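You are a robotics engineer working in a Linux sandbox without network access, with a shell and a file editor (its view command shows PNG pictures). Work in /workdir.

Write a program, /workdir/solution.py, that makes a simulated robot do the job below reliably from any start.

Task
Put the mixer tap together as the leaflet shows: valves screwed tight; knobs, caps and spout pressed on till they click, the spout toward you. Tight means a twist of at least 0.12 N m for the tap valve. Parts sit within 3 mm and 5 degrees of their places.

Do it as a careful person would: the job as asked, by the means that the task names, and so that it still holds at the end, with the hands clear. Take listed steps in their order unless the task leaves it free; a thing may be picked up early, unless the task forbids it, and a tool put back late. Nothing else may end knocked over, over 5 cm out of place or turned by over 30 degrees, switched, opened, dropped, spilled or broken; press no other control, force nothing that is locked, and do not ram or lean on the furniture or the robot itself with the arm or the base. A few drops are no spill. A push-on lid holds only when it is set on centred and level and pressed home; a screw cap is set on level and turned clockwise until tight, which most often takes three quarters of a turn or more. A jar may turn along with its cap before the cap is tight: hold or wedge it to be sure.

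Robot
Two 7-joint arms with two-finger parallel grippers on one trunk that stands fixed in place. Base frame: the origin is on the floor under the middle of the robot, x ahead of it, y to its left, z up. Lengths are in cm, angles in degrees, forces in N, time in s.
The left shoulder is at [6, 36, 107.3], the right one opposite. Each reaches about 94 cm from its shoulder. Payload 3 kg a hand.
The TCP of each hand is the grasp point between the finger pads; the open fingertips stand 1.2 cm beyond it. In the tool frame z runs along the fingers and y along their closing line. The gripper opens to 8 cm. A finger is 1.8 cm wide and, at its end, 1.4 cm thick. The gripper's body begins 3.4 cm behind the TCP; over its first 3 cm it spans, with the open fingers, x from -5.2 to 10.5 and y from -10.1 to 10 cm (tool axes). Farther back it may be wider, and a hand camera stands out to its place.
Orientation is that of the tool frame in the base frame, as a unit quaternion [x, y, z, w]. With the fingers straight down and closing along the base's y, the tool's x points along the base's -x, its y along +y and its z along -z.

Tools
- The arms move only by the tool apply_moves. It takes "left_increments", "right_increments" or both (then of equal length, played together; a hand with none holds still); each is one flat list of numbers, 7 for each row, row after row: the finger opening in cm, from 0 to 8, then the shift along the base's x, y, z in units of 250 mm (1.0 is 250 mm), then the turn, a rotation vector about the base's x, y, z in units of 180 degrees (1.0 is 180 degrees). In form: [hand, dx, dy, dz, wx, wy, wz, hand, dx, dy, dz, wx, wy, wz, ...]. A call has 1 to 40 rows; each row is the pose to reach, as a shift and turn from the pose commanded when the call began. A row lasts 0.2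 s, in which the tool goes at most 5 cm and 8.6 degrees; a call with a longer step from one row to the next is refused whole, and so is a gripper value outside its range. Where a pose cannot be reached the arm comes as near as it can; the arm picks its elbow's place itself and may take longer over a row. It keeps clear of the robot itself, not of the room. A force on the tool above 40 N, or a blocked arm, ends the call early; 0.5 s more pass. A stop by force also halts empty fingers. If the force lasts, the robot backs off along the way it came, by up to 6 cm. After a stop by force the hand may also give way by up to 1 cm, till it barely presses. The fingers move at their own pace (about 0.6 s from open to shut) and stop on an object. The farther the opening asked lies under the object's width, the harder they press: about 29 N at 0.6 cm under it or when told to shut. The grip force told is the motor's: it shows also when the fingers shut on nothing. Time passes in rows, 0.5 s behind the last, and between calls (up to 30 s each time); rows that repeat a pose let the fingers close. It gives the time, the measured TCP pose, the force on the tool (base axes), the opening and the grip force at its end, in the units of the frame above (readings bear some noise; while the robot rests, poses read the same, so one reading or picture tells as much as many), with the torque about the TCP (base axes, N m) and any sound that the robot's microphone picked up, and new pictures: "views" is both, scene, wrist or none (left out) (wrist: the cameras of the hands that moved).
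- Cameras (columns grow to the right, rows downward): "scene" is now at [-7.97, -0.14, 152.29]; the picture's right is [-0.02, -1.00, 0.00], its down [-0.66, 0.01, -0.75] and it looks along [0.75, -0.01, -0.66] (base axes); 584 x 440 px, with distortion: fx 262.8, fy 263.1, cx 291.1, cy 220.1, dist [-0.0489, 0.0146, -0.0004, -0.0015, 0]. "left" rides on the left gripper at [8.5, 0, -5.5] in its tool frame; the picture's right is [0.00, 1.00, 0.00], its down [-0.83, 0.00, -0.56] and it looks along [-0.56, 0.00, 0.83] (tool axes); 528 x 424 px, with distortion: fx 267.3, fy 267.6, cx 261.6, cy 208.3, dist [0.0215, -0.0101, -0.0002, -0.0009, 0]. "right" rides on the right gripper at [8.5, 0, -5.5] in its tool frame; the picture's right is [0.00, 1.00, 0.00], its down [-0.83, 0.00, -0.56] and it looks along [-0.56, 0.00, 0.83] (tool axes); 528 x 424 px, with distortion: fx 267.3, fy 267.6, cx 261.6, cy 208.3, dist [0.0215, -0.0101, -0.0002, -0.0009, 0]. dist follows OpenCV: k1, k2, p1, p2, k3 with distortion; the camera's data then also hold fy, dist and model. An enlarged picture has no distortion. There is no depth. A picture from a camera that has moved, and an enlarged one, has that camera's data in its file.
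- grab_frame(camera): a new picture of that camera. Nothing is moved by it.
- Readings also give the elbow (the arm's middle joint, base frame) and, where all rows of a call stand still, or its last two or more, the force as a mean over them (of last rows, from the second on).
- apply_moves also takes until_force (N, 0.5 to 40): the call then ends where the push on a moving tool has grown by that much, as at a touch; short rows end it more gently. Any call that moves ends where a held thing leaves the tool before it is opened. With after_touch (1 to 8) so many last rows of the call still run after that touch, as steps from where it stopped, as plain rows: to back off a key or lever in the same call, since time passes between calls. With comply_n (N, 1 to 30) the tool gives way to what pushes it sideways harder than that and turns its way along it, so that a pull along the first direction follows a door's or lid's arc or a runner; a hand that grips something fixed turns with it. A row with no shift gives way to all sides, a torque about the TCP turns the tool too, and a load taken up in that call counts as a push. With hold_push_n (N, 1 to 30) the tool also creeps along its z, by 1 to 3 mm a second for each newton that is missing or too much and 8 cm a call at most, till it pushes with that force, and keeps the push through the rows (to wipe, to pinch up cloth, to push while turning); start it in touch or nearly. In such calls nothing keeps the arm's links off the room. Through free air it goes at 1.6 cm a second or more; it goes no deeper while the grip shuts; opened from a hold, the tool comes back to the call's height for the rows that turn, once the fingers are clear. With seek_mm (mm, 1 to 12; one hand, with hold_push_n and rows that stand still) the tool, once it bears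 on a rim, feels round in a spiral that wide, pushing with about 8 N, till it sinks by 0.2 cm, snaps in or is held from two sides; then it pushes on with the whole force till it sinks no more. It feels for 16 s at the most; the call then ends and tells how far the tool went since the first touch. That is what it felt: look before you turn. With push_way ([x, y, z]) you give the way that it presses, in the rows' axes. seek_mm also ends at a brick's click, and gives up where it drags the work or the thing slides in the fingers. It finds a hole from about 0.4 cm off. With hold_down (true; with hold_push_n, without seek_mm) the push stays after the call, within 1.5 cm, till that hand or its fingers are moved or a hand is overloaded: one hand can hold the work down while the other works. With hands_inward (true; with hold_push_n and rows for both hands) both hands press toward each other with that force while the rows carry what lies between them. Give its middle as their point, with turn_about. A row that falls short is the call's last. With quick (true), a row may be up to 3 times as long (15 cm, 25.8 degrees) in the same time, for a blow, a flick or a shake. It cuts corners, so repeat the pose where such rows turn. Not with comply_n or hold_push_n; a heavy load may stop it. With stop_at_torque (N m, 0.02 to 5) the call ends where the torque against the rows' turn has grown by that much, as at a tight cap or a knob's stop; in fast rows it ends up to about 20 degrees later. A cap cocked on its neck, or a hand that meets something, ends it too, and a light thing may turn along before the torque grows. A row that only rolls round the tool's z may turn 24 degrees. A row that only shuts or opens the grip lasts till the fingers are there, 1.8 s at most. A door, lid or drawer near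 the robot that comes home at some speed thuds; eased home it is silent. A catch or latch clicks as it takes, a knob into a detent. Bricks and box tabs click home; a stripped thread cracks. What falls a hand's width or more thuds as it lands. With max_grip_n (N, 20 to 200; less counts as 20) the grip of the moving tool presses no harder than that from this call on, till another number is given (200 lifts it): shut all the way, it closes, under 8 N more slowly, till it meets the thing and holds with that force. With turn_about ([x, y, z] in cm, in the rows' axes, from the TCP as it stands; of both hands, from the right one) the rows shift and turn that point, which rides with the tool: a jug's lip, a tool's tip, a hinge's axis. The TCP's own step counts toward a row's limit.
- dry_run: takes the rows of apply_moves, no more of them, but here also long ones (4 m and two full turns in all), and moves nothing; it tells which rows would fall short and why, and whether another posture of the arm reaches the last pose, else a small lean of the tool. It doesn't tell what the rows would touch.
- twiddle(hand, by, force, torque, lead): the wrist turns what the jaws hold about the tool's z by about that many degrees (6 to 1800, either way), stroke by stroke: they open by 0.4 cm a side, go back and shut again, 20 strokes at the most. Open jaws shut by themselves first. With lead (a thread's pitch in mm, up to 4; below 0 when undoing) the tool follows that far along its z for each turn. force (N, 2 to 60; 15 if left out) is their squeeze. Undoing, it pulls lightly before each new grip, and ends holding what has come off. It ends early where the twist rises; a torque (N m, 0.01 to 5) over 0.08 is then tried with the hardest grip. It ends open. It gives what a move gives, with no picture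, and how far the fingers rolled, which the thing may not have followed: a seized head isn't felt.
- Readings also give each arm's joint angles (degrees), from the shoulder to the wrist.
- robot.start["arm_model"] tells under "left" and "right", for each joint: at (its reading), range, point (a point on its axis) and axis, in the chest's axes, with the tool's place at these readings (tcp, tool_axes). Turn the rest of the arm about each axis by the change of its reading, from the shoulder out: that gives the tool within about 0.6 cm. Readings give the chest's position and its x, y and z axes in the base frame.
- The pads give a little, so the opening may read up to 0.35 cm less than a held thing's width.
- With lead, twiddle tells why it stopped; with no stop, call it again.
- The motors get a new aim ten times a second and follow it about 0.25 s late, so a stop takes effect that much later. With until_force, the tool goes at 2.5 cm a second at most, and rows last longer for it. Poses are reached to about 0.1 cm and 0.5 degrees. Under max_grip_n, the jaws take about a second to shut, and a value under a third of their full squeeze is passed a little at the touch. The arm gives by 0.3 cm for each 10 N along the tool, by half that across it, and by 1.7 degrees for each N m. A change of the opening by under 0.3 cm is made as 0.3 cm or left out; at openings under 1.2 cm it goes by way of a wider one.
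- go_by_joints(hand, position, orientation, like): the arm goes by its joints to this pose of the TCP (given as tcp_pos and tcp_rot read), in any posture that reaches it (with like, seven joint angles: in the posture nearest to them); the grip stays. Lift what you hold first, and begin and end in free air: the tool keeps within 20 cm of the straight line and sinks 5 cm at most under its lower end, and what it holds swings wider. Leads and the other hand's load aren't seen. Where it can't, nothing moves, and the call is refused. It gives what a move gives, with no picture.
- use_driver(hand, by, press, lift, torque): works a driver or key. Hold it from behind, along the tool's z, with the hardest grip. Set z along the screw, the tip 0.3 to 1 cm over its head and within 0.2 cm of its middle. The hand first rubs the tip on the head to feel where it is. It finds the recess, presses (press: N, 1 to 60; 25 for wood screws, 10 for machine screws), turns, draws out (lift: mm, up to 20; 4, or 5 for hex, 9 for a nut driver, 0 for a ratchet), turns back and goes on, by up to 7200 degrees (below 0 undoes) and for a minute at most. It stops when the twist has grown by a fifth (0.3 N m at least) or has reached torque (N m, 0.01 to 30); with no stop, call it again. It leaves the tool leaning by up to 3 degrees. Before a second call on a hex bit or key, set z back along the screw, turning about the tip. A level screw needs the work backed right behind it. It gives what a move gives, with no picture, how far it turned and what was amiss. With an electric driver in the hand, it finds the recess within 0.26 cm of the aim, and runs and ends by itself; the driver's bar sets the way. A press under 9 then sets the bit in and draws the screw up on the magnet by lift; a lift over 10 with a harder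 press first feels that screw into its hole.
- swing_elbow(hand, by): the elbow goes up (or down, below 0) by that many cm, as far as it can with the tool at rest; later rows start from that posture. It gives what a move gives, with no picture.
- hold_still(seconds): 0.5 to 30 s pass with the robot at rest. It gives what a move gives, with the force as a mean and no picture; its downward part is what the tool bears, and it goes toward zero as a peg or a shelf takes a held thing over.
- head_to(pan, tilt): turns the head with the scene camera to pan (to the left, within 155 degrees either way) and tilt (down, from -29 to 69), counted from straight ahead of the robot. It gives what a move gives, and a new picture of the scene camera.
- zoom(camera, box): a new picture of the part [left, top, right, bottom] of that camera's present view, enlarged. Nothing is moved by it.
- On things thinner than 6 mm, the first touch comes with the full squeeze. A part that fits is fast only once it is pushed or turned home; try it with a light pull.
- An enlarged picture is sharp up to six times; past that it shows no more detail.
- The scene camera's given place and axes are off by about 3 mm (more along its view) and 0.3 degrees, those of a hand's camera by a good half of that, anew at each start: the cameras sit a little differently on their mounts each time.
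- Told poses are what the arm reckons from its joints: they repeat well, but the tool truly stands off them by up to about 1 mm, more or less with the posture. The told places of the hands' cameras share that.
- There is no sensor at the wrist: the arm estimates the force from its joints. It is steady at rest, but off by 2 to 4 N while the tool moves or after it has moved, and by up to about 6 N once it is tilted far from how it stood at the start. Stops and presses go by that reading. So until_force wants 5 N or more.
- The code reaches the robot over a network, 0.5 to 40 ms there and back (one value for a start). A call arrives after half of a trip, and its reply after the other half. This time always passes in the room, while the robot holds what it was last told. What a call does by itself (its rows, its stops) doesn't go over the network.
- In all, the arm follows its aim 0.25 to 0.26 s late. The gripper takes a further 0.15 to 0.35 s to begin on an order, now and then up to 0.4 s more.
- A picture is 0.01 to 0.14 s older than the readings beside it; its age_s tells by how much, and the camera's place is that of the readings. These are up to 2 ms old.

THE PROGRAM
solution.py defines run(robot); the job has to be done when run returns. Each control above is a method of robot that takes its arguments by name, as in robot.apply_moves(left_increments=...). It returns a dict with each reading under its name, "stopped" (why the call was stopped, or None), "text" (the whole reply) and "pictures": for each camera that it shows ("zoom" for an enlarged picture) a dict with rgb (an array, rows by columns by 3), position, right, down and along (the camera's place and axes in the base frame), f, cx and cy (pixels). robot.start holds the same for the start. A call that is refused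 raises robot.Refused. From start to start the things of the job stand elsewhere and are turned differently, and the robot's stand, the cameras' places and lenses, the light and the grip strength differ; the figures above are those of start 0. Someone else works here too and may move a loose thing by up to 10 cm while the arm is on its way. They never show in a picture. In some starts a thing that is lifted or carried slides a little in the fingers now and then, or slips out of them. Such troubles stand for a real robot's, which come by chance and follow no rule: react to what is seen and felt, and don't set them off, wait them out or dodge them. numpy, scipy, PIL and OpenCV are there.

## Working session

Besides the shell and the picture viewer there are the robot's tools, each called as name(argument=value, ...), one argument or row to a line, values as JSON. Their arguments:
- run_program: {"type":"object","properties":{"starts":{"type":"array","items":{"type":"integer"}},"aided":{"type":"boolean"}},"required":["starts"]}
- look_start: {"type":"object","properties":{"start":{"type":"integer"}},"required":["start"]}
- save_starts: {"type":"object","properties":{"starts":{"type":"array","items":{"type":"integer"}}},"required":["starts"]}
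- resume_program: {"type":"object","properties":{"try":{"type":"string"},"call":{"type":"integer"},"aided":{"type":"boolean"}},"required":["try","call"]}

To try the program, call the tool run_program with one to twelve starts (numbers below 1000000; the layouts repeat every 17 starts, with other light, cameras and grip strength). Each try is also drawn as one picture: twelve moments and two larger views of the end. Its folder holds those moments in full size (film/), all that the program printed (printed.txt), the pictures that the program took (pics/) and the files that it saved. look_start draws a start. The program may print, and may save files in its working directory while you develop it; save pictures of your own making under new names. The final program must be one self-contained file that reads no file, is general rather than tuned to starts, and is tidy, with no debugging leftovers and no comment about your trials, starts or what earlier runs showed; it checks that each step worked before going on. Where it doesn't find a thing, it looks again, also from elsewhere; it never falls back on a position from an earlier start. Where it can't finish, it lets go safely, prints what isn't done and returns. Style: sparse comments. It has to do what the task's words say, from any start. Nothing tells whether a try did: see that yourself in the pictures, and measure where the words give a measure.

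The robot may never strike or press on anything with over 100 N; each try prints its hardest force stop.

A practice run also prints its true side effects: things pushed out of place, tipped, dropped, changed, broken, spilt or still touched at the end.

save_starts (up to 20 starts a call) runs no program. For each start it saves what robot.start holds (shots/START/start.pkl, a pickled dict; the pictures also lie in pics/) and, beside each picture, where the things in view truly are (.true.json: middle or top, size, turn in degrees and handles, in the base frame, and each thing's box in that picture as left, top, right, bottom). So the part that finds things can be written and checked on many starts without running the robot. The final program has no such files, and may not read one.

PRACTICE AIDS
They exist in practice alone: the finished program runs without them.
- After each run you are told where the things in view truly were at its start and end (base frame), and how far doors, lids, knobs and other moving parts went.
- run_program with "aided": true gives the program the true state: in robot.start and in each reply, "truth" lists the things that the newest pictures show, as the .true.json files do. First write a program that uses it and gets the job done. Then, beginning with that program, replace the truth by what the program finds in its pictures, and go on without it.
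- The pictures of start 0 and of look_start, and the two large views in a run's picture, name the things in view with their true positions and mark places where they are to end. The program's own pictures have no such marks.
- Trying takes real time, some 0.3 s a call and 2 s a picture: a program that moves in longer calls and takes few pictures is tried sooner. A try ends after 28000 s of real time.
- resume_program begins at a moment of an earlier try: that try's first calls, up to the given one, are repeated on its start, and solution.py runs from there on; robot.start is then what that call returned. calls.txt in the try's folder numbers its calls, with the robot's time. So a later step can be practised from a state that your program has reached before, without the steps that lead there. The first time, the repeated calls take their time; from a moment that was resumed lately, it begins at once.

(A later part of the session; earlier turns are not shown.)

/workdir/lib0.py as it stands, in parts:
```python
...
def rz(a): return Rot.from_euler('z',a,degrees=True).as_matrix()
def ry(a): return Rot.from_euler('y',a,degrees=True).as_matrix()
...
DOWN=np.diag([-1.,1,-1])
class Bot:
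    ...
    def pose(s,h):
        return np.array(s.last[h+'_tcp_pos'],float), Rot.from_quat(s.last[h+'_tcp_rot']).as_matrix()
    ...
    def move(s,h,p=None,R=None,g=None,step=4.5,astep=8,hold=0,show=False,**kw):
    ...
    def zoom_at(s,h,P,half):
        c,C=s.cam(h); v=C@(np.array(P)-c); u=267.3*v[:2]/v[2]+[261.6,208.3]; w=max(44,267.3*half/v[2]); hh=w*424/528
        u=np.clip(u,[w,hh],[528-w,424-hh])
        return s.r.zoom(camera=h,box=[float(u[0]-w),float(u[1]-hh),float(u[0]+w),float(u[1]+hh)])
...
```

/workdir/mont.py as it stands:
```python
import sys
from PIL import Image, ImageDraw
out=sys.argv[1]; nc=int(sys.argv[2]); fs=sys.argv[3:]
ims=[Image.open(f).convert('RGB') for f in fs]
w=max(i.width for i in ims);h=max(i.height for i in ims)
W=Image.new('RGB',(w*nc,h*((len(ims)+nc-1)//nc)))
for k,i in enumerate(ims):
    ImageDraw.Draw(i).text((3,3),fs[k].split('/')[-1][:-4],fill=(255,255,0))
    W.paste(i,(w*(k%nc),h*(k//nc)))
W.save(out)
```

```bash
cd /workdir; cat > geo.py <<'E'
import numpy as np, pickle, cv2
from scipy.optimize import least_squares
def proj(pic,P):
    P=np.asarray(P,float)-pic['position']
    x=P@pic['right'];y=P@pic['down'];z=P@pic['along']
    return np.stack([pic['f']*x/z+pic['cx'],pic.get('fy',pic['f'])*y/z+pic['cy']],-1)
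def ray(pic,u):
    u=np.asarray(u,float)
    return ((u[...,0:1]-pic['cx'])/pic['f'])*pic['right']+((u[...,1:2]-pic['cy'])/pic['f'])*pic['down']+pic['along']
def onz(pic,u,z):
    d=ray(pic,u); return pic['position']+d*((z-pic['position'][2])/d[...,2:3])
def tri(obs):
    A=np.zeros((3,3));b=np.zeros(3)
    for pic,u in obs:
        d=ray(pic,u);d/=np.linalg.norm(d);M=np.eye(3)-np.outer(d,d);A+=M;b+=M@pic['position']
    P=np.linalg.solve(A,b)
    return P,[np.round(proj(p,P)-u,1) for p,u in obs]
def circ(c,r,n=90):
    t=np.linspace(0,2*np.pi,n,endpoint=False); return np.array(c)+r*np.stack([np.cos(t),np.sin(t),0*t],-1)
def draw(pic,circles,sc=2):
    im=cv2.resize(pic['rgb'],None,fx=sc,fy=sc,interpolation=cv2.INTER_CUBIC)
    for c,r in circles:
        for u in proj(pic,circ(c,r,60)):
            u=(u+.5)*sc-.5
            cv2.circle(im,(int(u[0]*8),int(u[1]*8)),8,(0,255,255),-1,cv2.LINE_AA,3)
    return im
E
python3 -c "
from geo import *
A=[x[1] for x in pickle.load(open('runs/005_start0/close.pkl','rb'))]
B=[x[2] for x in pickle.load(open('runs/006_start0/close.pkl','rb'))]
for i in range(8): print({k:v for k,v in A[i].items() if k!='rgb'})
print('red',tri([(A[0],(931-528,104)),(A[1],(1460-1056,102)),(B[6],((1501-1106)*1.056,(504-417)*1.056))]))
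print('blue',tri([(A[0],(646-528,104)),(A[1],(1167.5-1056,102)),(B[6],((1199-1106)*1.056,(501.5-417)*1.056))]))
print('seatL',tri([(A[2],(283,603-425)),(A[3],(783-528,635-425)),(B[7],((1865-1659)*1.056,(601-417)*1.056))]))
print('mid',tri([(A[4],(1284-1056,581-425)),(A[5],(247,1036-850)),(B[8],(232*1.056,(1094-833)*1.056))]))
print('seatR',tri([(A[6],(741-528,1031-850)),(A[7],(1293-1056,1062-850)),(B[9],((811-553)*1.056,(1020-833)*1.056))]))
"
```

```text
{'position': array([ 68.22,   5.07, 109.01]), 'right': array([ 7.0e-04,  1.0e+00, -1.5e-03]), 'down': array([8.830e-01, 1.000e-04, 4.695e-01]), 'along': array([ 0.4695, -0.0016, -0.883 ]), 'f': 562.5, 'cx': 262.0, 'cy': 320.9, 'age_s': 0.045}
{'position': array([ 62.35,   5.09, 101.58]), 'right': array([-0.001 ,  1.    ,  0.0082]), 'down': array([ 0.8265, -0.0037,  0.563 ]), 'along': array([ 0.563 ,  0.0073, -0.8265]), 'f': 494.0, 'cx': 267.1, 'cy': 212.0, 'age_s': 0.037}
{'position': array([ 68.59,   8.43, 103.  ]), 'right': array([0.0016, 1.    , 0.0015]), 'down': array([ 0.945 , -0.002 ,  0.3272]), 'along': array([ 3.272e-01,  9.000e-04, -9.449e-01]), 'f': 1604.8, 'cx': -3.0, 'cy': 183.6, 'age_s': 0.034}
{'position': array([63.53, 12.44, 99.76]), 'right': array([0.0027, 1.    , 0.0029]), 'down': array([ 0.8257, -0.0039,  0.5641]), 'along': array([ 0.5641,  0.001 , -0.8257]), 'f': 1604.8, 'cx': 259.0, 'cy': 211.9, 'age_s': 0.036}
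{'position': array([ 68.9 ,   9.31, 103.26]), 'right': array([-0.0011,  1.    ,  0.003 ]), 'down': array([0.9403, 0.    , 0.3404]), 'along': array([ 0.3404,  0.0032, -0.9403]), 'f': 1609.0, 'cx': 581.7, 'cy': 156.8, 'age_s': 0.014}
{'position': array([ 63.52,   5.09, 102.79]), 'right': array([-1.e-04,  1.e+00,  9.e-04]), 'down': array([ 8.255e-01, -4.000e-04,  5.644e-01]), 'along': array([ 0.5644,  0.0009, -0.8255]), 'f': 1603.4, 'cx': 271.0, 'cy': 211.2, 'age_s': 0.018}
{'position': array([ 67.23,   2.87, 103.47]), 'right': array([-3.0e-04,  1.0e+00, -6.9e-03]), 'down': array([0.9133, 0.0032, 0.4072]), 'along': array([ 0.4072, -0.0061, -0.9133]), 'f': 1609.4, 'cx': 589.2, 'cy': 252.1, 'age_s': 0.013}
{'position': array([63.42, -2.38, 99.97]), 'right': array([0.0056, 1.    , 0.0087]), 'down': array([ 0.826 , -0.0094,  0.5636]), 'along': array([ 0.5636,  0.0041, -0.826 ]), 'f': 1604.8, 'cx': 273.2, 'cy': 213.1, 'age_s': 0.03}
red (array([72.12103184, 12.47370931, 77.05600562]), [array([-1.4,  0.5]), array([ 0.3, -0.2]), array([ 1.3, -0.2])])
blue (array([72.03189653, -2.72369683, 77.23742938]), [array([-1.9, -0.7]), array([0.3, 0.1]), array([1.9, 0.5])])
seatL (array([75.9395934 , 12.42241406, 81.51012426]), [array([-5.4, -1. ]), array([ 1.3, -1.6]), array([4. , 2.8])])
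mid (array([75.9067741 ,  4.8025981 , 83.99172923]), [array([-5.4,  3.1]), array([ 2.2, -2.2]), array([ 2.6, -0.9])])
seatR (array([75.90546728, -2.80891899, 81.57347784]), [array([-1.5,  2. ]), array([-1.3, -2.6]), array([2.9, 0.3])])
```

```bash
cd /workdir; cat > solution.py <<'E'
import sys; sys.path.insert(0,'/workdir')
from lib0 import *
def run(robot):
    b=Bot(robot)
    out={'truth':robot.start['truth'],'scene':[],'left':[],'right':[],'fing':[],'model':robot.start['arm_model']}
    b.move('left',[38,60,112],rz(35)@DOWN); b.move('right',[38,-60,112],rz(-35)@DOWN)
    r=robot.head_to(pan=6,tilt=48); pic=r['pictures']['scene']; out['wide']=pic
    for x in (82,47):
        for y in ((40,6,-28) if x>60 else (34,5,-24)):
            v=np.array([x,y,76.])-pic['position']; u=pic['f']*np.array([v@pic['right'],v@pic['down']])/(v@pic['along'])+[pic['cx'],pic['cy']]
            w=pic['f']*(0.19 if x>60 else 0.2)
            out['scene'].append(robot.zoom(camera='scene',box=[float(a) for a in (u[0]-w,u[1]-w*.753,u[0]+w,u[1]+w*.753)])['pictures']['zoom'])
    for h,y in (('left',24),('right',-10)):
        b.move(h,[66,y,108],ry(12)@DOWN)
        out[h].append(robot.zoom(camera=h,box=[0,0,528,424])['pictures']['zoom'])
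        p,R=b.pose(h)
        for s in (-1,1):
            out['fing'].append((h,b.pose(h),b.last[h+'_opening'],b.zoom_at(h,p+R@[0,s*4.6,0],1.7)['pictures']['zoom']))
        b.move(h,g=0,hold=6)
        out['fing'].append((h,b.pose(h),b.last[h+'_opening'],b.zoom_at(h,p,1.7)['pictures']['zoom']))
        if h=='left': b.move(h,[50,45,112],DOWN)
    pickle.dump(out,open('survey.pkl','wb'))
E
```

```text
(no output)
```

run_program(
  starts=[0,1,2,3,4,5,6,7,8],
  aided=true,
)

```text
start 0: the program ran to its end; ended at 19 s after 22 calls; force stops 0; side effects: none; picture: runs/008_start0/film.png
truly, at the start (base frame, cm): valve seal middle [70.4, -23.0, 76.4], turned 173.0 degrees; valve seal middle [75.4, -23.7, 76.4], turned 173.0 degrees; spout ring middle [80.3, -24.3, 76.4], turned 173.0 degrees; spout collar middle [64.7, 3.5, 74.6], turned 126.0 degrees; flow insert middle [58.4, -8.1, 74.8], turned 17.0 degrees; washer jumper middle [63.8, 12.3, 75.4], turned 37.0 degrees; valve shroud middle [85.7, 23.3, 76.1], turned 55.0 degrees; washer jumper middle [81.6, -10.1, 75.4], turned 25.0 degrees; valve shroud middle [86.2, 4.7, 76.1], turned 147.0 degrees; tap valve middle [64.1, -5.1, 75.1], turned 39.0 degrees; tap knob middle [72.8, 27.3, 75.5], turned 81.0 degrees; red index cap middle [90.0, 29.7, 74.8], turned 1.0 degrees; tap valve middle [69.9, -4.3, 75.1], turned -83.0 degrees; tap knob middle [64.4, 23.3, 75.5], turned -144.0 degrees; blue index cap middle [69.7, -11.2, 74.8], turned -70.0 degrees; swan-neck spout middle [89.6, -25.5, 83.1], turned 83.0 degrees
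truly, at the end (base frame, cm): valve seal middle [70.4, -23.0, 76.4], turned 173.0 degrees; valve seal middle [75.4, -23.7, 76.4], turned 173.0 degrees; spout ring middle [80.3, -24.3, 76.4], turned 173.0 degrees; spout collar middle [64.7, 3.5, 74.6], turned 126.0 degrees; flow insert middle [58.4, -8.1, 74.8], turned 17.0 degrees; washer jumper middle [63.8, 12.3, 75.4], turned 37.0 degrees; valve shroud middle [85.7, 23.3, 76.1], turned 55.0 degrees; washer jumper middle [81.6, -10.1, 75.4], turned 25.0 degrees; valve shroud middle [86.2, 4.7, 76.1], turned 147.0 degrees; tap valve middle [64.1, -5.1, 75.1], turned 39.0 degrees; tap knob middle [72.8, 27.3, 75.5], turned 81.0 degrees; red index cap middle [90.0, 29.7, 74.8], turned 1.0 degrees; tap valve middle [69.9, -4.3, 75.1], turned -83.0 degrees; tap knob middle [64.4, 23.3, 75.5], turned -144.0 degrees; blue index cap middle [69.7, -11.2, 74.8], turned -70.0 degrees; swan-neck spout middle [89.6, -25.5, 83.1], turned 83.0 degrees

start 1: the program ran to its end; ended at 20 s after 22 calls; force stops 0; side effects: none; picture: runs/008_start1/film.png
truly, at the start (base frame, cm): valve seal middle [42.0, 0.1, 76.4], turned 130.0 degrees; valve seal middle [45.2, -3.8, 76.4], turned 130.0 degrees; spout ring middle [48.4, -7.6, 76.4], turned 130.0 degrees; spout collar middle [75.6, 37.1, 74.6], turned 81.0 degrees; flow insert middle [59.5, 28.4, 74.8], turned -46.0 degrees; washer jumper middle [48.4, 20.5, 75.4], turned 71.0 degrees; valve shroud middle [81.1, 21.7, 76.1], turned 27.0 degrees; washer jumper middle [45.9, 13.3, 75.4], turned 34.0 degrees; valve shroud middle [62.9, 4.8, 76.1], turned -102.0 degrees; tap valve middle [72.3, 13.2, 75.1], turned 175.0 degrees; tap knob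 middle [84.4, 30.6, 75.5], turned -158.0 degrees; red index cap middle [81.2, 43.6, 74.8], turned 61.0 degrees; tap valve middle [57.8, 34.7, 75.1], turned 139.0 degrees; tap knob middle [76.2, 51.5, 75.5], turned -109.0 degrees; blue index cap middle [36.2, 7.2, 74.8], turned 101.0 degrees; swan-neck spout middle [54.4, -14.7, 83.1], turned 40.0 degrees
truly, at the end (base frame, cm): valve seal middle [42.0, 0.1, 76.4], turned 130.0 degrees; valve seal middle [45.2, -3.8, 76.4], turned 130.0 degrees; spout ring middle [48.4, -7.6, 76.4], turned 130.0 degrees; spout collar middle [75.6, 37.1, 74.6], turned 81.0 degrees; flow insert middle [59.5, 28.4, 74.8], turned -46.0 degrees; washer jumper middle [48.4, 20.5, 75.4], turned 71.0 degrees; valve shroud middle [81.1, 21.7, 76.1], turned 27.0 degrees; washer jumper middle [45.9, 13.3, 75.4], turned 34.0 degrees; valve shroud middle [62.9, 4.8, 76.1], turned -102.0 degrees; tap valve middle [72.3, 13.2, 75.1], turned 175.0 degrees; tap knob middle [84.4, 30.6, 75.5], turned -158.0 degrees; red index cap middle [81.2, 43.6, 74.8], turned 61.0 degrees; tap valve middle [57.8, 34.7, 75.1], turned 139.0 degrees; tap knob middle [76.2, 51.5, 75.5], turned -109.0 degrees; blue index cap middle [36.2, 7.2, 74.8], turned 101.0 degrees; swan-neck spout middle [54.4, -14.7, 83.1], turned 40.0 degrees

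start 2: the program ran to its end; ended at 21 s after 22 calls; force stops 0; side effects: none; picture: runs/008_start2/film.png
truly, at the start (base frame, cm): valve seal middle [64.2, -21.8, 76.4], turned -173.0 degrees; valve seal middle [69.1, -21.2, 76.4], turned -173.0 degrees; spout ring middle [74.1, -20.7, 76.4], turned -173.0 degrees; spout collar middle [62.9, 4.1, 74.6], turned 173.0 degrees; flow insert middle [57.4, 9.0, 74.8], turned -22.0 degrees; washer jumper middle [63.1, 20.1, 75.4], turned -178.0 degrees; valve shroud middle [85.4, 24.2, 76.1], turned 155.0 degrees; washer jumper middle [61.4, -9.8, 75.4], turned 179.0 degrees; valve shroud middle [64.7, -4.1, 76.1], turned -80.0 degrees; tap valve middle [66.2, 13.4, 75.1], turned 180.0 degrees; tap knob middle [84.2, 39.4, 75.5], turned 173.0 degrees; red index cap middle [74.1, 29.4, 74.8], turned 27.0 degrees; tap valve middle [73.0, -8.0, 75.1], turned -13.0 degrees; tap knob middle [67.1, 35.4, 75.5], turned -85.0 degrees; blue index cap middle [87.7, -5.4, 74.8], turned -157.0 degrees; swan-neck spout middle [83.3, -19.6, 83.1], turned 97.0 degrees
truly, at the end (base frame, cm): valve seal middle [64.2, -21.8, 76.4], turned -173.0 degrees; valve seal middle [69.1, -21.2, 76.4], turned -173.0 degrees; spout ring middle [74.1, -20.7, 76.4], turned -173.0 degrees; spout collar middle [62.9, 4.1, 74.6], turned 173.0 degrees; flow insert middle [57.4, 9.0, 74.8], turned -22.0 degrees; washer jumper middle [63.1, 20.1, 75.4], turned -178.0 degrees; valve shroud middle [85.4, 24.2, 76.1], turned 155.0 degrees; washer jumper middle [61.4, -9.8, 75.4], turned 179.0 degrees; valve shroud middle [64.7, -4.1, 76.1], turned -80.0 degrees; tap valve middle [66.2, 13.4, 75.1], turned 180.0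 degrees; tap knob middle [84.2, 39.4, 75.5], turned 173.0 degrees; red index cap middle [74.1, 29.4, 74.8], turned 27.0 degrees; tap valve middle [73.0, -8.0, 75.1], turned -13.0 degrees; tap knob middle [67.1, 35.4, 75.5], turned -85.0 degrees; blue index cap middle [87.7, -5.4, 74.8], turned -157.0 degrees; swan-neck spout middle [83.3, -19.6, 83.1], turned 97.0 degrees

start 3: the program ran to its end; ended at 20 s after 22 calls; force stops 0; side effects: none; picture: runs/008_start3/film.png
truly, at the start (base frame, cm): valve seal middle [34.4, -7.0, 76.4], turned 98.0 degrees; valve seal middle [35.1, -11.9, 76.4], turned 98.0 degrees; spout ring middle [35.9, -16.9, 76.4], turned 98.0 degrees; spout collar middle [54.4, 4.4, 74.6], turned -101.0 degrees; flow insert middle [44.0, -3.6, 74.8], turned -95.0 degrees; washer jumper middle [46.7, 9.0, 75.4], turned -101.0 degrees; valve shroud middle [70.6, -17.7, 76.1], turned 30.0 degrees; washer jumper middle [55.0, -14.8, 75.4], turned -48.0 degrees; valve shroud middle [55.9, -21.7, 76.1], turned -100.0 degrees; tap valve middle [63.5, -20.3, 75.1], turned -103.0 degrees; tap knob middle [90.7, -16.9, 75.5], turned -125.0 degrees; red index cap middle [84.1, -1.3, 74.8], turned -137.0 degrees; tap valve middle [46.3, -19.0, 75.1], turned -23.0 degrees; tap knob middle [80.5, 9.9, 75.5], turned 57.0 degrees; blue index cap middle [48.1, -12.9, 74.8], turned -59.0 degrees; swan-neck spout middle [37.2, -26.1, 83.1], turned 8.0 degrees
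truly, at the end (base frame, cm): valve seal middle [34.4, -7.0, 76.4], turned 98.0 degrees; valve seal middle [35.1, -11.9, 76.4], turned 98.0 degrees; spout ring middle [35.9, -16.9, 76.4], turned 98.0 degrees; spout collar middle [54.4, 4.4, 74.6], turned -101.0 degrees; flow insert middle [44.0, -3.6, 74.8], turned -95.0 degrees; washer jumper middle [46.7, 9.0, 75.4], turned -101.0 degrees; valve shroud middle [70.6, -17.7, 76.1], turned 30.0 degrees; washer jumper middle [55.0, -14.8, 75.4], turned -48.0 degrees; valve shroud middle [55.9, -21.7, 76.1], turned -100.0 degrees; tap valve middle [63.5, -20.3, 75.1], turned -103.0 degrees; tap knob middle [90.7, -16.9, 75.5], turned -125.0 degrees; red index cap middle [84.1, -1.3, 74.8], turned -137.0 degrees; tap valve middle [46.3, -19.0, 75.1], turned -23.0 degrees; tap knob middle [80.5, 9.9, 75.5], turned 57.0 degrees; blue index cap middle [48.1, -12.9, 74.8], turned -59.0 degrees; swan-neck spout middle [37.2, -26.1, 83.1], turned 8.0 degrees

start 4: the program ran to its end; ended at 21 s after 22 calls; force stops 0; side effects: none; picture: runs/008_start4/film.png
truly, at the start (base frame, cm): valve seal middle [75.8, -24.3, 76.4], turned 171.0 degrees; valve seal middle [80.7, -25.1, 76.4], turned 171.0 degrees; spout ring middle [85.7, -25.9, 76.4], turned 171.0 degrees; spout collar middle [73.5, 21.7, 74.6], turned -116.0 degrees; flow insert middle [79.8, 24.4, 74.8], turned -170.0 degrees; washer jumper middle [84.6, -8.0, 75.4], turned -14.0 degrees; valve shroud middle [80.5, 18.6, 76.1], turned -92.0 degrees; washer jumper middle [72.8, -14.3, 75.4], turned 174.0 degrees; valve shroud middle [88.5, 10.2, 76.1], turned -9.0 degrees; tap valve middle [84.5, 30.5, 75.1], turned -117.0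 degrees; tap knob middle [62.8, 13.4, 75.5], turned 17.0 degrees; red index cap middle [65.2, 24.0, 74.8], turned -82.0 degrees; tap valve middle [67.7, 2.6, 75.1], turned 134.0 degrees; tap knob middle [69.8, 30.6, 75.5], turned 42.0 degrees; blue index cap middle [78.3, -11.2, 74.8], turned -15.0 degrees; swan-neck spout middle [94.8, -27.4, 83.1], turned 81.0 degrees
truly, at the end (base frame, cm): valve seal middle [75.8, -24.3, 76.4], turned 171.0 degrees; valve seal middle [80.7, -25.1, 76.4], turned 171.0 degrees; spout ring middle [85.7, -25.9, 76.4], turned 171.0 degrees; spout collar middle [73.5, 21.7, 74.6], turned -116.0 degrees; flow insert middle [79.8, 24.4, 74.8], turned -170.0 degrees; washer jumper middle [84.6, -8.0, 75.4], turned -14.0 degrees; valve shroud middle [80.5, 18.6, 76.1], turned -92.0 degrees; washer jumper middle [72.8, -14.3, 75.4], turned 174.0 degrees; valve shroud middle [88.5, 10.2, 76.1], turned -9.0 degrees; tap valve middle [84.5, 30.5, 75.1], turned -117.0 degrees; tap knob middle [62.8, 13.4, 75.5], turned 17.0 degrees; red index cap middle [65.2, 24.0, 74.8], turned -82.0 degrees; tap valve middle [67.7, 2.6, 75.1], turned 134.0 degrees; tap knob middle [69.8, 30.6, 75.5], turned 42.0 degrees; blue index cap middle [78.3, -11.2, 74.8], turned -15.0 degrees; swan-neck spout middle [94.8, -27.4, 83.1], turned 81.0 degrees

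start 5: the program ran to its end; ended at 25 s after 22 calls; force stops 0; side effects: none; picture: runs/008_start5/film.png
truly, at the start (base frame, cm): valve seal middle [72.2, -17.1, 76.4], turned 165.0 degrees; valve seal middle [77.0, -18.3, 76.4], turned 165.0 degrees; spout ring middle [81.9, -19.6, 76.4], turned 165.0 degrees; spout collar middle [66.0, 12.6, 74.6], turned 93.0 degrees; flow insert middle [88.0, 26.1, 74.8], turned 102.0 degrees; washer jumper middle [61.9, -7.8, 75.4], turned -129.0 degrees; valve shroud middle [85.7, 33.6, 76.1], turned 57.0 degrees; washer jumper middle [64.2, -22.4, 75.4], turned 102.0 degrees; valve shroud middle [62.9, -14.2, 76.1], turned -141.0 degrees; tap valve middle [64.7, 33.4, 75.1], turned 57.0 degrees; tap knob middle [83.1, 10.6, 75.5], turned 59.0 degrees; red index cap middle [62.8, 19.4, 74.8], turned -121.0 degrees; tap valve middle [65.7, -2.1, 75.1], turned 102.0 degrees; tap knob middle [58.9, 45.6, 75.5], turned 153.0 degrees; blue index cap middle [61.1, 3.0, 74.8], turned 96.0 degrees; swan-neck spout middle [90.8, -22.0, 83.1], turned 75.0 degrees
truly, at the end (base frame, cm): valve seal middle [72.2, -17.1, 76.4], turned 165.0 degrees; valve seal middle [77.0, -18.3, 76.4], turned 165.0 degrees; spout ring middle [81.9, -19.6, 76.4], turned 165.0 degrees; spout collar middle [66.0, 12.6, 74.6], turned 93.0 degrees; flow insert middle [88.0, 26.1, 74.8], turned 102.0 degrees; washer jumper middle [61.9, -7.8, 75.4], turned -129.0 degrees; valve shroud middle [85.7, 33.6, 76.1], turned 57.0 degrees; washer jumper middle [64.2, -22.4, 75.4], turned 102.0 degrees; valve shroud middle [62.9, -14.2, 76.1], turned -141.0 degrees; tap valve middle [64.7, 33.4, 75.1], turned 57.0 degrees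; tap knob middle [83.1, 10.6, 75.5], turned 59.0 degrees; red index cap middle [62.8, 19.4, 74.8], turned -121.0 degrees; tap valve middle [65.7, -2.1, 75.1], turned 102.0 degrees; tap knob middle [58.9, 45.6, 75.5], turned 153.0 degrees; blue index cap middle [61.1, 3.0, 74.8], turned 96.0 degrees; swan-neck spout middle [90.8, -22.0, 83.1], turned 75.0 degrees

start 6: the program ran to its end; ended at 22 s after 22 calls; force stops 0; side effects: none; picture: runs/008_start6/film.png
truly, at the start (base frame, cm): valve seal middle [70.6, -24.1, 76.4], turned 171.0 degrees; valve seal middle [75.5, -24.8, 76.4], turned 171.0 degrees; spout ring middle [80.5, -25.6, 76.4], turned 171.0 degrees; spout collar middle [83.1, -14.3, 74.6], turned 142.0 degrees; flow insert middle [58.9, 46.6, 74.8], turned -135.0 degrees; washer jumper middle [66.7, 15.3, 75.4], turned -30.0 degrees; valve shroud middle [67.0, 25.6, 76.1], turned -11.0 degrees; washer jumper middle [62.5, -4.7, 75.4], turned 142.0 degrees; valve shroud middle [87.6, -5.1, 76.1], turned 109.0 degrees; tap valve middle [83.7, 35.3, 75.1], turned 43.0 degrees; tap knob middle [73.0, 32.6, 75.5], turned 157.0 degrees; red index cap middle [86.6, 22.4, 74.8], turned 174.0 degrees; tap valve middle [62.3, 7.7, 75.1], turned -136.0 degrees; tap knob middle [79.9, 24.2, 75.5], turned 142.0 degrees; blue index cap middle [55.3, -4.7, 74.7], turned -144.0 degrees; swan-neck spout middle [89.6, -27.0, 83.1], turned 81.0 degrees
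truly, at the end (base frame, cm): valve seal middle [70.6, -24.1, 76.4], turned 171.0 degrees; valve seal middle [75.5, -24.8, 76.4], turned 171.0 degrees; spout ring middle [80.5, -25.6, 76.4], turned 171.0 degrees; spout collar middle [83.1, -14.3, 74.6], turned 142.0 degrees; flow insert middle [58.9, 46.6, 74.8], turned -135.0 degrees; washer jumper middle [66.7, 15.3, 75.4], turned -30.0 degrees; valve shroud middle [67.0, 25.6, 76.1], turned -11.0 degrees; washer jumper middle [62.5, -4.7, 75.4], turned 142.0 degrees; valve shroud middle [87.6, -5.1, 76.1], turned 109.0 degrees; tap valve middle [83.7, 35.3, 75.1], turned 43.0 degrees; tap knob middle [73.0, 32.6, 75.5], turned 157.0 degrees; red index cap middle [86.6, 22.4, 74.8], turned 174.0 degrees; tap valve middle [62.3, 7.7, 75.1], turned -136.0 degrees; tap knob middle [79.9, 24.2, 75.5], turned 142.0 degrees; blue index cap middle [55.3, -4.7, 74.7], turned -144.0 degrees; swan-neck spout middle [89.6, -27.0, 83.1], turned 81.0 degrees

start 7: the program ran to its end; ended at 21 s after 22 calls; force stops 0; side effects: none; picture: runs/008_start7/film.png
truly, at the start (base frame, cm): valve seal middle [65.7, -21.3, 76.4], turned 166.0 degrees; valve seal middle [70.6, -22.5, 76.4], turned 166.0 degrees; spout ring middle [75.5, -23.7, 76.4], turned 166.0 degrees; spout collar middle [68.2, -11.0, 74.6], turned 11.0 degrees; flow insert middle [68.1, 33.8, 74.8], turned 31.0 degrees; washer jumper middle [61.6, 33.2, 75.4], turned -77.0 degrees; valve shroud middle [81.8, 19.3, 76.1], turned 1.0 degrees; washer jumper middle [84.4, -1.4, 75.4], turned -11.0 degrees; valve shroud middle [57.9, -28.3, 76.1], turned 169.0 degrees; tap valve middle [60.8, 44.5, 75.1], turned -41.0 degrees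; tap knob middle [75.2, 29.6, 75.5], turned 140.0 degrees; red index cap middle [66.8, 8.0, 74.8], turned 108.0 degrees; tap valve middle [78.3, -11.6, 75.1], turned 77.0 degrees; tap knob middle [64.4, 0.8, 75.5], turned 59.0 degrees; blue index cap middle [87.1, -8.9, 74.8], turned 11.0 degrees; swan-neck spout middle [84.5, -25.8, 83.1], turned 76.0 degrees
truly, at the end (base frame, cm): valve seal middle [65.7, -21.3, 76.4], turned 166.0 degrees; valve seal middle [70.6, -22.5, 76.4], turned 166.0 degrees; spout ring middle [75.5, -23.7, 76.4], turned 166.0 degrees; spout collar middle [68.2, -11.0, 74.6], turned 11.0 degrees; flow insert middle [68.1, 33.8, 74.8], turned 31.0 degrees; washer jumper middle [61.6, 33.2, 75.4], turned -77.0 degrees; valve shroud middle [81.8, 19.3, 76.1], turned 1.0 degrees; washer jumper middle [84.4, -1.4, 75.4], turned -11.0 degrees; valve shroud middle [57.9, -28.3, 76.1], turned 169.0 degrees; tap valve middle [60.8, 44.5, 75.1], turned -41.0 degrees; tap knob middle [75.2, 29.6, 75.5], turned 140.0 degrees; red index cap middle [66.8, 8.0, 74.8], turned 108.0 degrees; tap valve middle [78.3, -11.6, 75.1], turned 77.0 degrees; tap knob middle [64.4, 0.8, 75.5], turned 59.0 degrees; blue index cap middle [87.1, -8.9, 74.8], turned 11.0 degrees; swan-neck spout middle [84.5, -25.8, 83.1], turned 76.0 degrees

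start 8: the program ran to its end; ended at 24 s after 22 calls; force stops 0; side effects: none; picture: runs/008_start8/film.png
truly, at the start (base frame, cm): valve seal middle [61.1, -34.2, 76.4], turned 179.0 degrees; valve seal middle [66.1, -34.3, 76.4], turned 179.0 degrees; spout ring middle [71.1, -34.3, 76.4], turned 179.0 degrees; spout collar middle [58.3, -11.6, 74.6], turned 160.0 degrees; flow insert middle [74.6, 21.2, 74.8], turned -151.0 degrees; washer jumper middle [81.6, 13.5, 75.4], turned -175.0 degrees; valve shroud middle [88.2, 8.6, 76.1], turned 31.0 degrees; washer jumper middle [68.5, -11.8, 75.4], turned 102.0 degrees; valve shroud middle [65.9, -4.9, 76.1], turned -112.0 degrees; tap valve middle [67.3, 24.8, 75.1], turned 115.0 degrees; tap knob middle [89.0, 23.5, 75.5], turned 6.0 degrees; red index cap middle [58.6, 28.6, 74.8], turned -81.0 degrees; tap valve middle [61.0, -24.9, 75.1], turned -54.0 degrees; tap knob middle [72.2, 15.4, 75.5], turned -106.0 degrees; blue index cap middle [89.3, -10.0, 74.8], turned -38.0 degrees; swan-neck spout middle [80.4, -34.5, 83.1], turned 89.0 degrees
truly, at the end (base frame, cm): valve seal middle [61.1, -34.2, 76.4], turned 179.0 degrees; valve seal middle [66.1, -34.3, 76.4], turned 179.0 degrees; spout ring middle [71.1, -34.3, 76.4], turned 179.0 degrees; spout collar middle [58.3, -11.6, 74.6], turned 160.0 degrees; flow insert middle [74.6, 21.2, 74.8], turned -151.0 degrees; washer jumper middle [81.6, 13.5, 75.4], turned -175.0 degrees; valve shroud middle [88.2, 8.6, 76.1], turned 31.0 degrees; washer jumper middle [68.5, -11.8, 75.4], turned 102.0 degrees; valve shroud middle [65.9, -4.9, 76.1], turned -112.0 degrees; tap valve middle [67.3, 24.8, 75.1], turned 115.0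 degrees; tap knob middle [89.0, 23.5, 75.5], turned 6.0 degrees; red index cap middle [58.6, 28.6, 74.8], turned -81.0 degrees; tap valve middle [61.0, -24.9, 75.1], turned -54.0 degrees; tap knob middle [72.2, 15.4, 75.5], turned -106.0 degrees; blue index cap middle [89.3, -10.0, 74.8], turned -38.0 degrees; swan-neck spout middle [80.4, -34.5, 83.1], turned 89.0 degrees
```

run_program(
  starts=[9,10,11,12,13,14,15,16],
  aided=true,
)

```text
start 9: the program ran to its end; ended at 22 s after 22 calls; force stops 0; side effects: none; picture: runs/009_start9/film.png
truly, at the start (base frame, cm): valve seal middle [71.8, -36.2, 76.4], turned 177.0 degrees; valve seal middle [76.8, -36.4, 76.4], turned 177.0 degrees; spout ring middle [81.8, -36.7, 76.4], turned 177.0 degrees; spout collar middle [60.1, -20.3, 74.6], turned 59.0 degrees; flow insert middle [63.4, -13.4, 74.8], turned -61.0 degrees; washer jumper middle [59.2, 4.9, 75.4], turned 29.0 degrees; valve shroud middle [75.4, 15.8, 76.1], turned -143.0 degrees; washer jumper middle [61.0, -35.9, 75.4], turned 126.0 degrees; valve shroud middle [83.8, -21.3, 76.1], turned -160.0 degrees; tap valve middle [64.1, 24.0, 75.1], turned -35.0 degrees; tap knob middle [86.3, -4.2, 75.5], turned 67.0 degrees; red index cap middle [60.1, 16.2, 74.8], turned -169.0 degrees; tap valve middle [69.1, 1.0, 75.3], turned 32.0 degrees; tap knob middle [67.4, 16.9, 75.5], turned 72.0 degrees; blue index cap middle [64.6, -7.1, 74.8], turned 86.0 degrees; swan-neck spout middle [91.1, -37.1, 83.1], turned 87.0 degrees
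truly, at the end (base frame, cm): valve seal middle [71.8, -36.2, 76.4], turned 177.0 degrees; valve seal middle [76.8, -36.4, 76.4], turned 177.0 degrees; spout ring middle [81.8, -36.7, 76.4], turned 177.0 degrees; spout collar middle [60.1, -20.3, 74.6], turned 59.0 degrees; flow insert middle [63.4, -13.4, 74.8], turned -61.0 degrees; washer jumper middle [59.2, 4.9, 75.4], turned 29.0 degrees; valve shroud middle [75.4, 15.8, 76.1], turned -143.0 degrees; washer jumper middle [61.0, -35.9, 75.4], turned 126.0 degrees; valve shroud middle [83.8, -21.3, 76.1], turned -160.0 degrees; tap valve middle [64.1, 24.0, 75.1], turned -35.0 degrees; tap knob middle [86.3, -4.2, 75.5], turned 67.0 degrees; red index cap middle [60.1, 16.2, 74.8], turned -169.0 degrees; tap valve middle [69.1, 1.0, 75.3], turned 32.0 degrees; tap knob middle [67.4, 16.9, 75.5], turned 72.0 degrees; blue index cap middle [64.6, -7.1, 74.8], turned 86.0 degrees; swan-neck spout middle [91.1, -37.1, 83.1], turned 87.0 degrees

start 10: the program ran to its end; ended at 21 s after 22 calls; force stops 0; side effects: none; picture: runs/009_start10/film.png
truly, at the start (base frame, cm): valve seal middle [46.3, -1.9, 76.4], turned 138.0 degrees; valve seal middle [50.0, -5.3, 76.4], turned 138.0 degrees; spout ring middle [53.7, -8.7, 76.4], turned 138.0 degrees; spout collar middle [76.5, 14.6, 74.6], turned 13.0 degrees; flow insert middle [55.8, 26.5, 74.8], turned 175.0 degrees; washer jumper middle [67.3, 36.2, 75.4], turned -167.0 degrees; valve shroud middle [71.2, 47.9, 76.1], turned -10.0 degrees; washer jumper middle [65.6, 6.5, 75.4], turned 166.0 degrees; valve shroud middle [52.1, 6.7, 76.1], turned 95.0 degrees; tap valve middle [83.5, 28.8, 75.1], turned 119.0 degrees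; tap knob middle [92.2, 34.3, 75.5], turned -56.0 degrees; red index cap middle [58.6, 32.3, 74.8], turned -79.0 degrees; tap valve middle [62.4, 0.9, 75.1], turned 79.0 degrees; tap knob middle [81.8, 41.0, 75.5], turned 131.0 degrees; blue index cap middle [31.1, 6.5, 74.8], turned 55.0 degrees; swan-neck spout middle [60.6, -14.9, 83.1], turned 48.0 degrees
truly, at the end (base frame, cm): valve seal middle [46.3, -1.9, 76.4], turned 138.0 degrees; valve seal middle [50.0, -5.3, 76.4], turned 138.0 degrees; spout ring middle [53.7, -8.7, 76.4], turned 138.0 degrees; spout collar middle [76.5, 14.6, 74.6], turned 13.0 degrees; flow insert middle [55.8, 26.5, 74.8], turned 175.0 degrees; washer jumper middle [67.3, 36.2, 75.4], turned -167.0 degrees; valve shroud middle [71.2, 47.9, 76.1], turned -10.0 degrees; washer jumper middle [65.6, 6.5, 75.4], turned 166.0 degrees; valve shroud middle [52.1, 6.7, 76.1], turned 95.0 degrees; tap valve middle [83.5, 28.8, 75.1], turned 119.0 degrees; tap knob middle [92.2, 34.3, 75.5], turned -56.0 degrees; red index cap middle [58.6, 32.3, 74.8], turned -79.0 degrees; tap valve middle [62.4, 0.9, 75.1], turned 79.0 degrees; tap knob middle [81.8, 41.0, 75.5], turned 131.0 degrees; blue index cap middle [31.1, 6.5, 74.8], turned 55.0 degrees; swan-neck spout middle [60.6, -14.9, 83.1], turned 48.0 degrees

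start 11: the program ran to its end; ended at 23 s after 22 calls; force stops 0; side effects: none; picture: runs/009_start11/film.png
truly, at the start (base frame, cm): valve seal middle [62.0, -24.4, 76.4], turned -171.0 degrees; valve seal middle [67.0, -23.6, 76.4], turned -171.0 degrees; spout ring middle [71.9, -22.9, 76.4], turned -171.0 degrees; spout collar middle [61.6, -7.5, 74.6], turned -95.0 degrees; flow insert middle [68.4, -10.4, 74.8], turned -55.0 degrees; washer jumper middle [62.8, 15.6, 75.4], turned 13.0 degrees; valve shroud middle [87.8, 20.1, 76.1], turned 152.0 degrees; washer jumper middle [67.4, 8.6, 75.4], turned 75.0 degrees; valve shroud middle [83.0, 5.4, 76.1], turned -69.0 degrees; tap valve middle [61.8, 32.4, 75.1], turned -79.0 degrees; tap knob middle [78.6, 24.6, 75.5], turned -176.0 degrees; red index cap middle [63.5, 20.2, 74.8], turned 68.0 degrees; tap valve middle [61.6, 4.4, 75.1], turned -38.0 degrees; tap knob middle [71.8, 35.1, 75.5], turned -140.0 degrees; blue index cap middle [85.3, -1.4, 74.8], turned -44.0 degrees; swan-neck spout middle [81.1, -21.5, 83.1], turned 99.0 degrees
truly, at the end (base frame, cm): valve seal middle [62.0, -24.4, 76.4], turned -171.0 degrees; valve seal middle [67.0, -23.6, 76.4], turned -171.0 degrees; spout ring middle [71.9, -22.9, 76.4], turned -171.0 degrees; spout collar middle [61.6, -7.5, 74.6], turned -95.0 degrees; flow insert middle [68.4, -10.4, 74.8], turned -55.0 degrees; washer jumper middle [62.8, 15.6, 75.4], turned 13.0 degrees; valve shroud middle [87.8, 20.1, 76.1], turned 152.0 degrees; washer jumper middle [67.4, 8.6, 75.4], turned 75.0 degrees; valve shroud middle [83.0, 5.4, 76.1], turned -69.0 degrees; tap valve middle [61.8, 32.4, 75.1], turned -79.0 degrees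; tap knob middle [78.6, 24.6, 75.5], turned -176.0 degrees; red index cap middle [63.5, 20.2, 74.8], turned 68.0 degrees; tap valve middle [61.6, 4.4, 75.1], turned -38.0 degrees; tap knob middle [71.8, 35.1, 75.5], turned -140.0 degrees; blue index cap middle [85.3, -1.4, 74.8], turned -44.0 degrees; swan-neck spout middle [81.1, -21.5, 83.1], turned 99.0 degrees

start 12: the program ran to its end; ended at 22 s after 22 calls; force stops 0; side effects: none; picture: runs/009_start12/film.png
truly, at the start (base frame, cm): valve seal middle [68.9, -17.1, 76.4], turned -170.0 degrees; valve seal middle [73.9, -16.2, 76.4], turned -170.0 degrees; spout ring middle [78.8, -15.4, 76.4], turned -170.0 degrees; spout collar middle [65.4, 32.1, 74.6], turned -110.0 degrees; flow insert middle [88.7, 7.0, 74.8], turned -94.0 degrees; washer jumper middle [69.7, 43.6, 75.4], turned 65.0 degrees; valve shroud middle [59.7, 20.8, 76.1], turned -25.0 degrees; washer jumper middle [62.2, -7.3, 75.4], turned 80.0 degrees; valve shroud middle [82.0, -2.6, 76.1], turned 132.0 degrees; tap valve middle [84.5, 45.7, 75.1], turned 159.0 degrees; tap knob middle [84.6, 30.2, 75.5], turned 123.0 degrees; red index cap middle [68.4, 19.4, 74.8], turned -49.0 degrees; tap valve middle [63.1, 9.1, 75.1], turned -84.0 degrees; tap knob middle [75.1, 37.4, 75.5], turned -105.0 degrees; blue index cap middle [64.6, -0.2, 74.8], turned 69.0 degrees; swan-neck spout middle [87.9, -13.8, 83.1], turned 100.0 degrees
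truly, at the end (base frame, cm): valve seal middle [68.9, -17.1, 76.4], turned -170.0 degrees; valve seal middle [73.9, -16.2, 76.4], turned -170.0 degrees; spout ring middle [78.8, -15.4, 76.4], turned -170.0 degrees; spout collar middle [65.4, 32.1, 74.6], turned -110.0 degrees; flow insert middle [88.7, 7.0, 74.8], turned -94.0 degrees; washer jumper middle [69.7, 43.6, 75.4], turned 65.0 degrees; valve shroud middle [59.7, 20.8, 76.1], turned -25.0 degrees; washer jumper middle [62.2, -7.3, 75.4], turned 80.0 degrees; valve shroud middle [82.0, -2.6, 76.1], turned 132.0 degrees; tap valve middle [84.5, 45.7, 75.1], turned 159.0 degrees; tap knob middle [84.6, 30.2, 75.5], turned 123.0 degrees; red index cap middle [68.4, 19.4, 74.8], turned -49.0 degrees; tap valve middle [63.1, 9.1, 75.1], turned -84.0 degrees; tap knob middle [75.1, 37.4, 75.5], turned -105.0 degrees; blue index cap middle [64.6, -0.2, 74.8], turned 69.0 degrees; swan-neck spout middle [87.9, -13.8, 83.1], turned 100.0 degrees

start 13: the program ran to its end; ended at 21 s after 22 calls; force stops 0; side effects: none; picture: runs/009_start13/film.png
truly, at the start (base frame, cm): valve seal middle [40.9, -1.3, 76.4], turned 144.0 degrees; valve seal middle [45.0, -4.2, 76.4], turned 144.0 degrees; spout ring middle [49.0, -7.2, 76.4], turned 144.0 degrees; spout collar middle [69.8, 8.3, 74.6], turned 13.0 degrees; flow insert middle [59.8, 29.3, 74.8], turned 2.0 degrees; washer jumper middle [58.1, 34.1, 75.4], turned -43.0 degrees; valve shroud middle [87.8, 37.6, 76.1], turned 90.0 degrees; washer jumper middle [48.0, 12.8, 75.4], turned 58.0 degrees; valve shroud middle [52.3, 4.2, 76.1], turned 88.0 degrees; tap valve middle [51.1, 23.8, 75.1], turned -144.0 degrees; tap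 knob middle [78.1, 36.7, 75.5], turned -50.0 degrees; red index cap middle [70.5, 33.6, 74.8], turned -28.0 degrees; tap valve middle [43.4, 21.3, 75.1], turned -15.0 degrees; tap knob middle [74.7, 48.9, 75.5], turned 62.0 degrees; blue index cap middle [77.8, 20.1, 74.8], turned 82.0 degrees; swan-neck spout middle [56.5, -12.6, 83.1], turned 54.0 degrees
truly, at the end (base frame, cm): valve seal middle [40.9, -1.3, 76.4], turned 144.0 degrees; valve seal middle [45.0, -4.2, 76.4], turned 144.0 degrees; spout ring middle [49.0, -7.2, 76.4], turned 144.0 degrees; spout collar middle [69.8, 8.3, 74.6], turned 13.0 degrees; flow insert middle [59.8, 29.3, 74.8], turned 2.0 degrees; washer jumper middle [58.1, 34.1, 75.4], turned -43.0 degrees; valve shroud middle [87.8, 37.6, 76.1], turned 90.0 degrees; washer jumper middle [48.0, 12.8, 75.4], turned 58.0 degrees; valve shroud middle [52.3, 4.2, 76.1], turned 88.0 degrees; tap valve middle [51.1, 23.8, 75.1], turned -144.0 degrees; tap knob middle [78.1, 36.7, 75.5], turned -50.0 degrees; red index cap middle [70.5, 33.6, 74.8], turned -28.0 degrees; tap valve middle [43.4, 21.3, 75.1], turned -15.0 degrees; tap knob middle [74.7, 48.9, 75.5], turned 62.0 degrees; blue index cap middle [77.8, 20.1, 74.8], turned 82.0 degrees; swan-neck spout middle [56.5, -12.6, 83.1], turned 54.0 degrees

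start 14: the program ran to its end; ended at 24 s after 22 calls; force stops 0; side effects: none; picture: runs/009_start14/film.png
truly, at the start (base frame, cm): valve seal middle [37.3, 5.2, 76.4], turned 135.0 degrees; valve seal middle [40.8, 1.6, 76.4], turned 135.0 degrees; spout ring middle [44.3, -1.9, 76.4], turned 135.0 degrees; spout collar middle [63.5, 6.2, 74.6], turned 52.0 degrees; flow insert middle [42.4, 17.4, 74.8], turned 10.0 degrees; washer jumper middle [51.7, 20.1, 75.4], turned 12.0 degrees; valve shroud middle [77.7, 14.7, 76.1], turned 175.0 degrees; washer jumper middle [49.7, 5.1, 75.4], turned -134.0 degrees; valve shroud middle [36.5, 15.1, 76.1], turned -57.0 degrees; tap valve middle [84.3, 36.7, 75.1], turned 63.0 degrees; tap knob middle [78.7, 30.9, 75.5], turned 159.0 degrees; red index cap middle [65.4, 43.0, 74.8], turned 136.0 degrees; tap valve middle [55.2, 26.0, 75.1], turned -173.0 degrees; tap knob middle [62.2, 35.2, 75.5], turned 30.0 degrees; blue index cap middle [69.3, 9.7, 74.8], turned 37.0 degrees; swan-neck spout middle [50.9, -8.5, 83.1], turned 45.0 degrees
truly, at the end (base frame, cm): valve seal middle [37.3, 5.2, 76.4], turned 135.0 degrees; valve seal middle [40.8, 1.6, 76.4], turned 135.0 degrees; spout ring middle [44.3, -1.9, 76.4], turned 135.0 degrees; spout collar middle [63.5, 6.2, 74.6], turned 52.0 degrees; flow insert middle [42.4, 17.4, 74.8], turned 10.0 degrees; washer jumper middle [51.7, 20.1, 75.4], turned 12.0 degrees; valve shroud middle [77.7, 14.7, 76.1], turned 175.0 degrees; washer jumper middle [49.7, 5.1, 75.4], turned -134.0 degrees; valve shroud middle [36.5, 15.1, 76.1], turned -57.0 degrees; tap valve middle [84.3, 36.7, 75.1], turned 63.0 degrees; tap knob middle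 [78.7, 30.9, 75.5], turned 159.0 degrees; red index cap middle [65.4, 43.0, 74.8], turned 136.0 degrees; tap valve middle [55.2, 26.0, 75.1], turned -173.0 degrees; tap knob middle [62.2, 35.2, 75.5], turned 30.0 degrees; blue index cap middle [69.3, 9.7, 74.8], turned 37.0 degrees; swan-neck spout middle [50.9, -8.5, 83.1], turned 45.0 degrees

start 15: the program ran to its end; ended at 22 s after 22 calls; force stops 0; side effects: none; picture: runs/009_start15/film.png
truly, at the start (base frame, cm): valve seal middle [50.9, -8.8, 76.4], turned 141.0 degrees; valve seal middle [54.8, -11.9, 76.4], turned 141.0 degrees; spout ring middle [58.7, -15.0, 76.4], turned 141.0 degrees; spout collar middle [51.6, 5.8, 74.6], turned 63.0 degrees; flow insert middle [67.2, 35.8, 74.8], turned 70.0 degrees; washer jumper middle [58.3, -1.3, 75.4], turned 50.0 degrees; valve shroud middle [59.8, 22.6, 76.1], turned 55.0 degrees; washer jumper middle [88.8, 11.9, 75.4], turned 131.0 degrees; valve shroud middle [69.3, -4.1, 76.1], turned 108.0 degrees; tap valve middle [73.7, 3.9, 75.1], turned 40.0 degrees; tap knob middle [74.7, 36.9, 75.5], turned 157.0 degrees; red index cap middle [82.0, 29.0, 74.8], turned -17.0 degrees; tap valve middle [61.6, 13.4, 75.1], turned -21.0 degrees; tap knob middle [70.0, 27.5, 75.5], turned 57.0 degrees; blue index cap middle [46.7, 1.9, 74.8], turned 76.0 degrees; swan-neck spout middle [65.9, -20.8, 83.1], turned 51.0 degrees
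truly, at the end (base frame, cm): valve seal middle [50.9, -8.8, 76.4], turned 141.0 degrees; valve seal middle [54.8, -11.9, 76.4], turned 141.0 degrees; spout ring middle [58.7, -15.0, 76.4], turned 141.0 degrees; spout collar middle [51.6, 5.8, 74.6], turned 63.0 degrees; flow insert middle [67.2, 35.8, 74.8], turned 70.0 degrees; washer jumper middle [58.3, -1.3, 75.4], turned 50.0 degrees; valve shroud middle [59.8, 22.6, 76.1], turned 55.0 degrees; washer jumper middle [88.8, 11.9, 75.4], turned 131.0 degrees; valve shroud middle [69.3, -4.1, 76.1], turned 108.0 degrees; tap valve middle [73.7, 3.9, 75.1], turned 40.0 degrees; tap knob middle [74.7, 36.9, 75.5], turned 157.0 degrees; red index cap middle [82.0, 29.0, 74.8], turned -17.0 degrees; tap valve middle [61.6, 13.4, 75.1], turned -21.0 degrees; tap knob middle [70.0, 27.5, 75.5], turned 57.0 degrees; blue index cap middle [46.7, 1.9, 74.8], turned 76.0 degrees; swan-neck spout middle [65.9, -20.8, 83.1], turned 51.0 degrees

start 16: the program ran to its end; ended at 22 s after 22 calls; force stops 0; side effects: none; picture: runs/009_start16/film.png
truly, at the start (base frame, cm): valve seal middle [73.1, -21.0, 76.4], turned -169.0 degrees; valve seal middle [78.0, -20.0, 76.4], turned -169.0 degrees; spout ring middle [82.9, -19.1, 76.4], turned -169.0 degrees; spout collar middle [60.8, 2.3, 74.6], turned 179.0 degrees; flow insert middle [79.8, 27.8, 74.8], turned -4.0 degrees; washer jumper middle [81.3, -5.3, 75.4], turned 134.0 degrees; valve shroud middle [62.0, 24.2, 76.1], turned -14.0 degrees; washer jumper middle [58.4, -16.0, 75.4], turned -104.0 degrees; valve shroud middle [86.9, 16.7, 76.1], turned -65.0 degrees; tap valve middle [70.9, 41.5, 75.1], turned -124.0 degrees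; tap knob middle [79.5, 36.9, 75.5], turned -81.0 degrees; red index cap middle [60.7, 36.6, 74.8], turned 81.0 degrees; tap valve middle [63.3, -9.2, 75.1], turned 125.0 degrees; tap knob middle [72.3, 27.9, 75.5], turned -4.0 degrees; blue index cap middle [58.4, -3.8, 74.8], turned 96.0 degrees; swan-neck spout middle [92.1, -17.3, 83.1], turned 101.0 degrees
truly, at the end (base frame, cm): valve seal middle [73.1, -21.0, 76.4], turned -169.0 degrees; valve seal middle [78.0, -20.0, 76.4], turned -169.0 degrees; spout ring middle [82.9, -19.1, 76.4], turned -169.0 degrees; spout collar middle [60.8, 2.3, 74.6], turned 179.0 degrees; flow insert middle [79.8, 27.8, 74.8], turned -4.0 degrees; washer jumper middle [81.3, -5.3, 75.4], turned 134.0 degrees; valve shroud middle [62.0, 24.2, 76.1], turned -14.0 degrees; washer jumper middle [58.4, -16.0, 75.4], turned -104.0 degrees; valve shroud middle [86.9, 16.7, 76.1], turned -65.0 degrees; tap valve middle [70.9, 41.5, 75.1], turned -124.0 degrees; tap knob middle [79.5, 36.9, 75.5], turned -81.0 degrees; red index cap middle [60.7, 36.6, 74.8], turned 81.0 degrees; tap valve middle [63.3, -9.2, 75.1], turned 125.0 degrees; tap knob middle [72.3, 27.9, 75.5], turned -4.0 degrees; blue index cap middle [58.4, -3.8, 74.8], turned 96.0 degrees; swan-neck spout middle [92.1, -17.3, 83.1], turned 101.0 degrees
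```

```bash
cd /workdir; mkdir -p sv; for s in $(seq 0 16); do cp runs/00[89]_start$s/survey.pkl sv/$s.pkl; done
python3 -c "
import pickle, numpy as np
from PIL import Image
d=pickle.load(open('sv/10.pkl','rb'));e=pickle.load(open('sv/5.pkl','rb'))
ims=[p['rgb'] for p in [d['scene'][0],d['scene'][1],d['scene'][4],d['left'][0],e['scene'][1],e['left'][0]]]
W=Image.new('RGB',(584*3,440*2))
for i,a in enumerate(ims): W.paste(Image.fromarray(a),(584*(i%3),440*(i//3)))
W.save('tmp/a.png')
"
```

```text
(no output)
```

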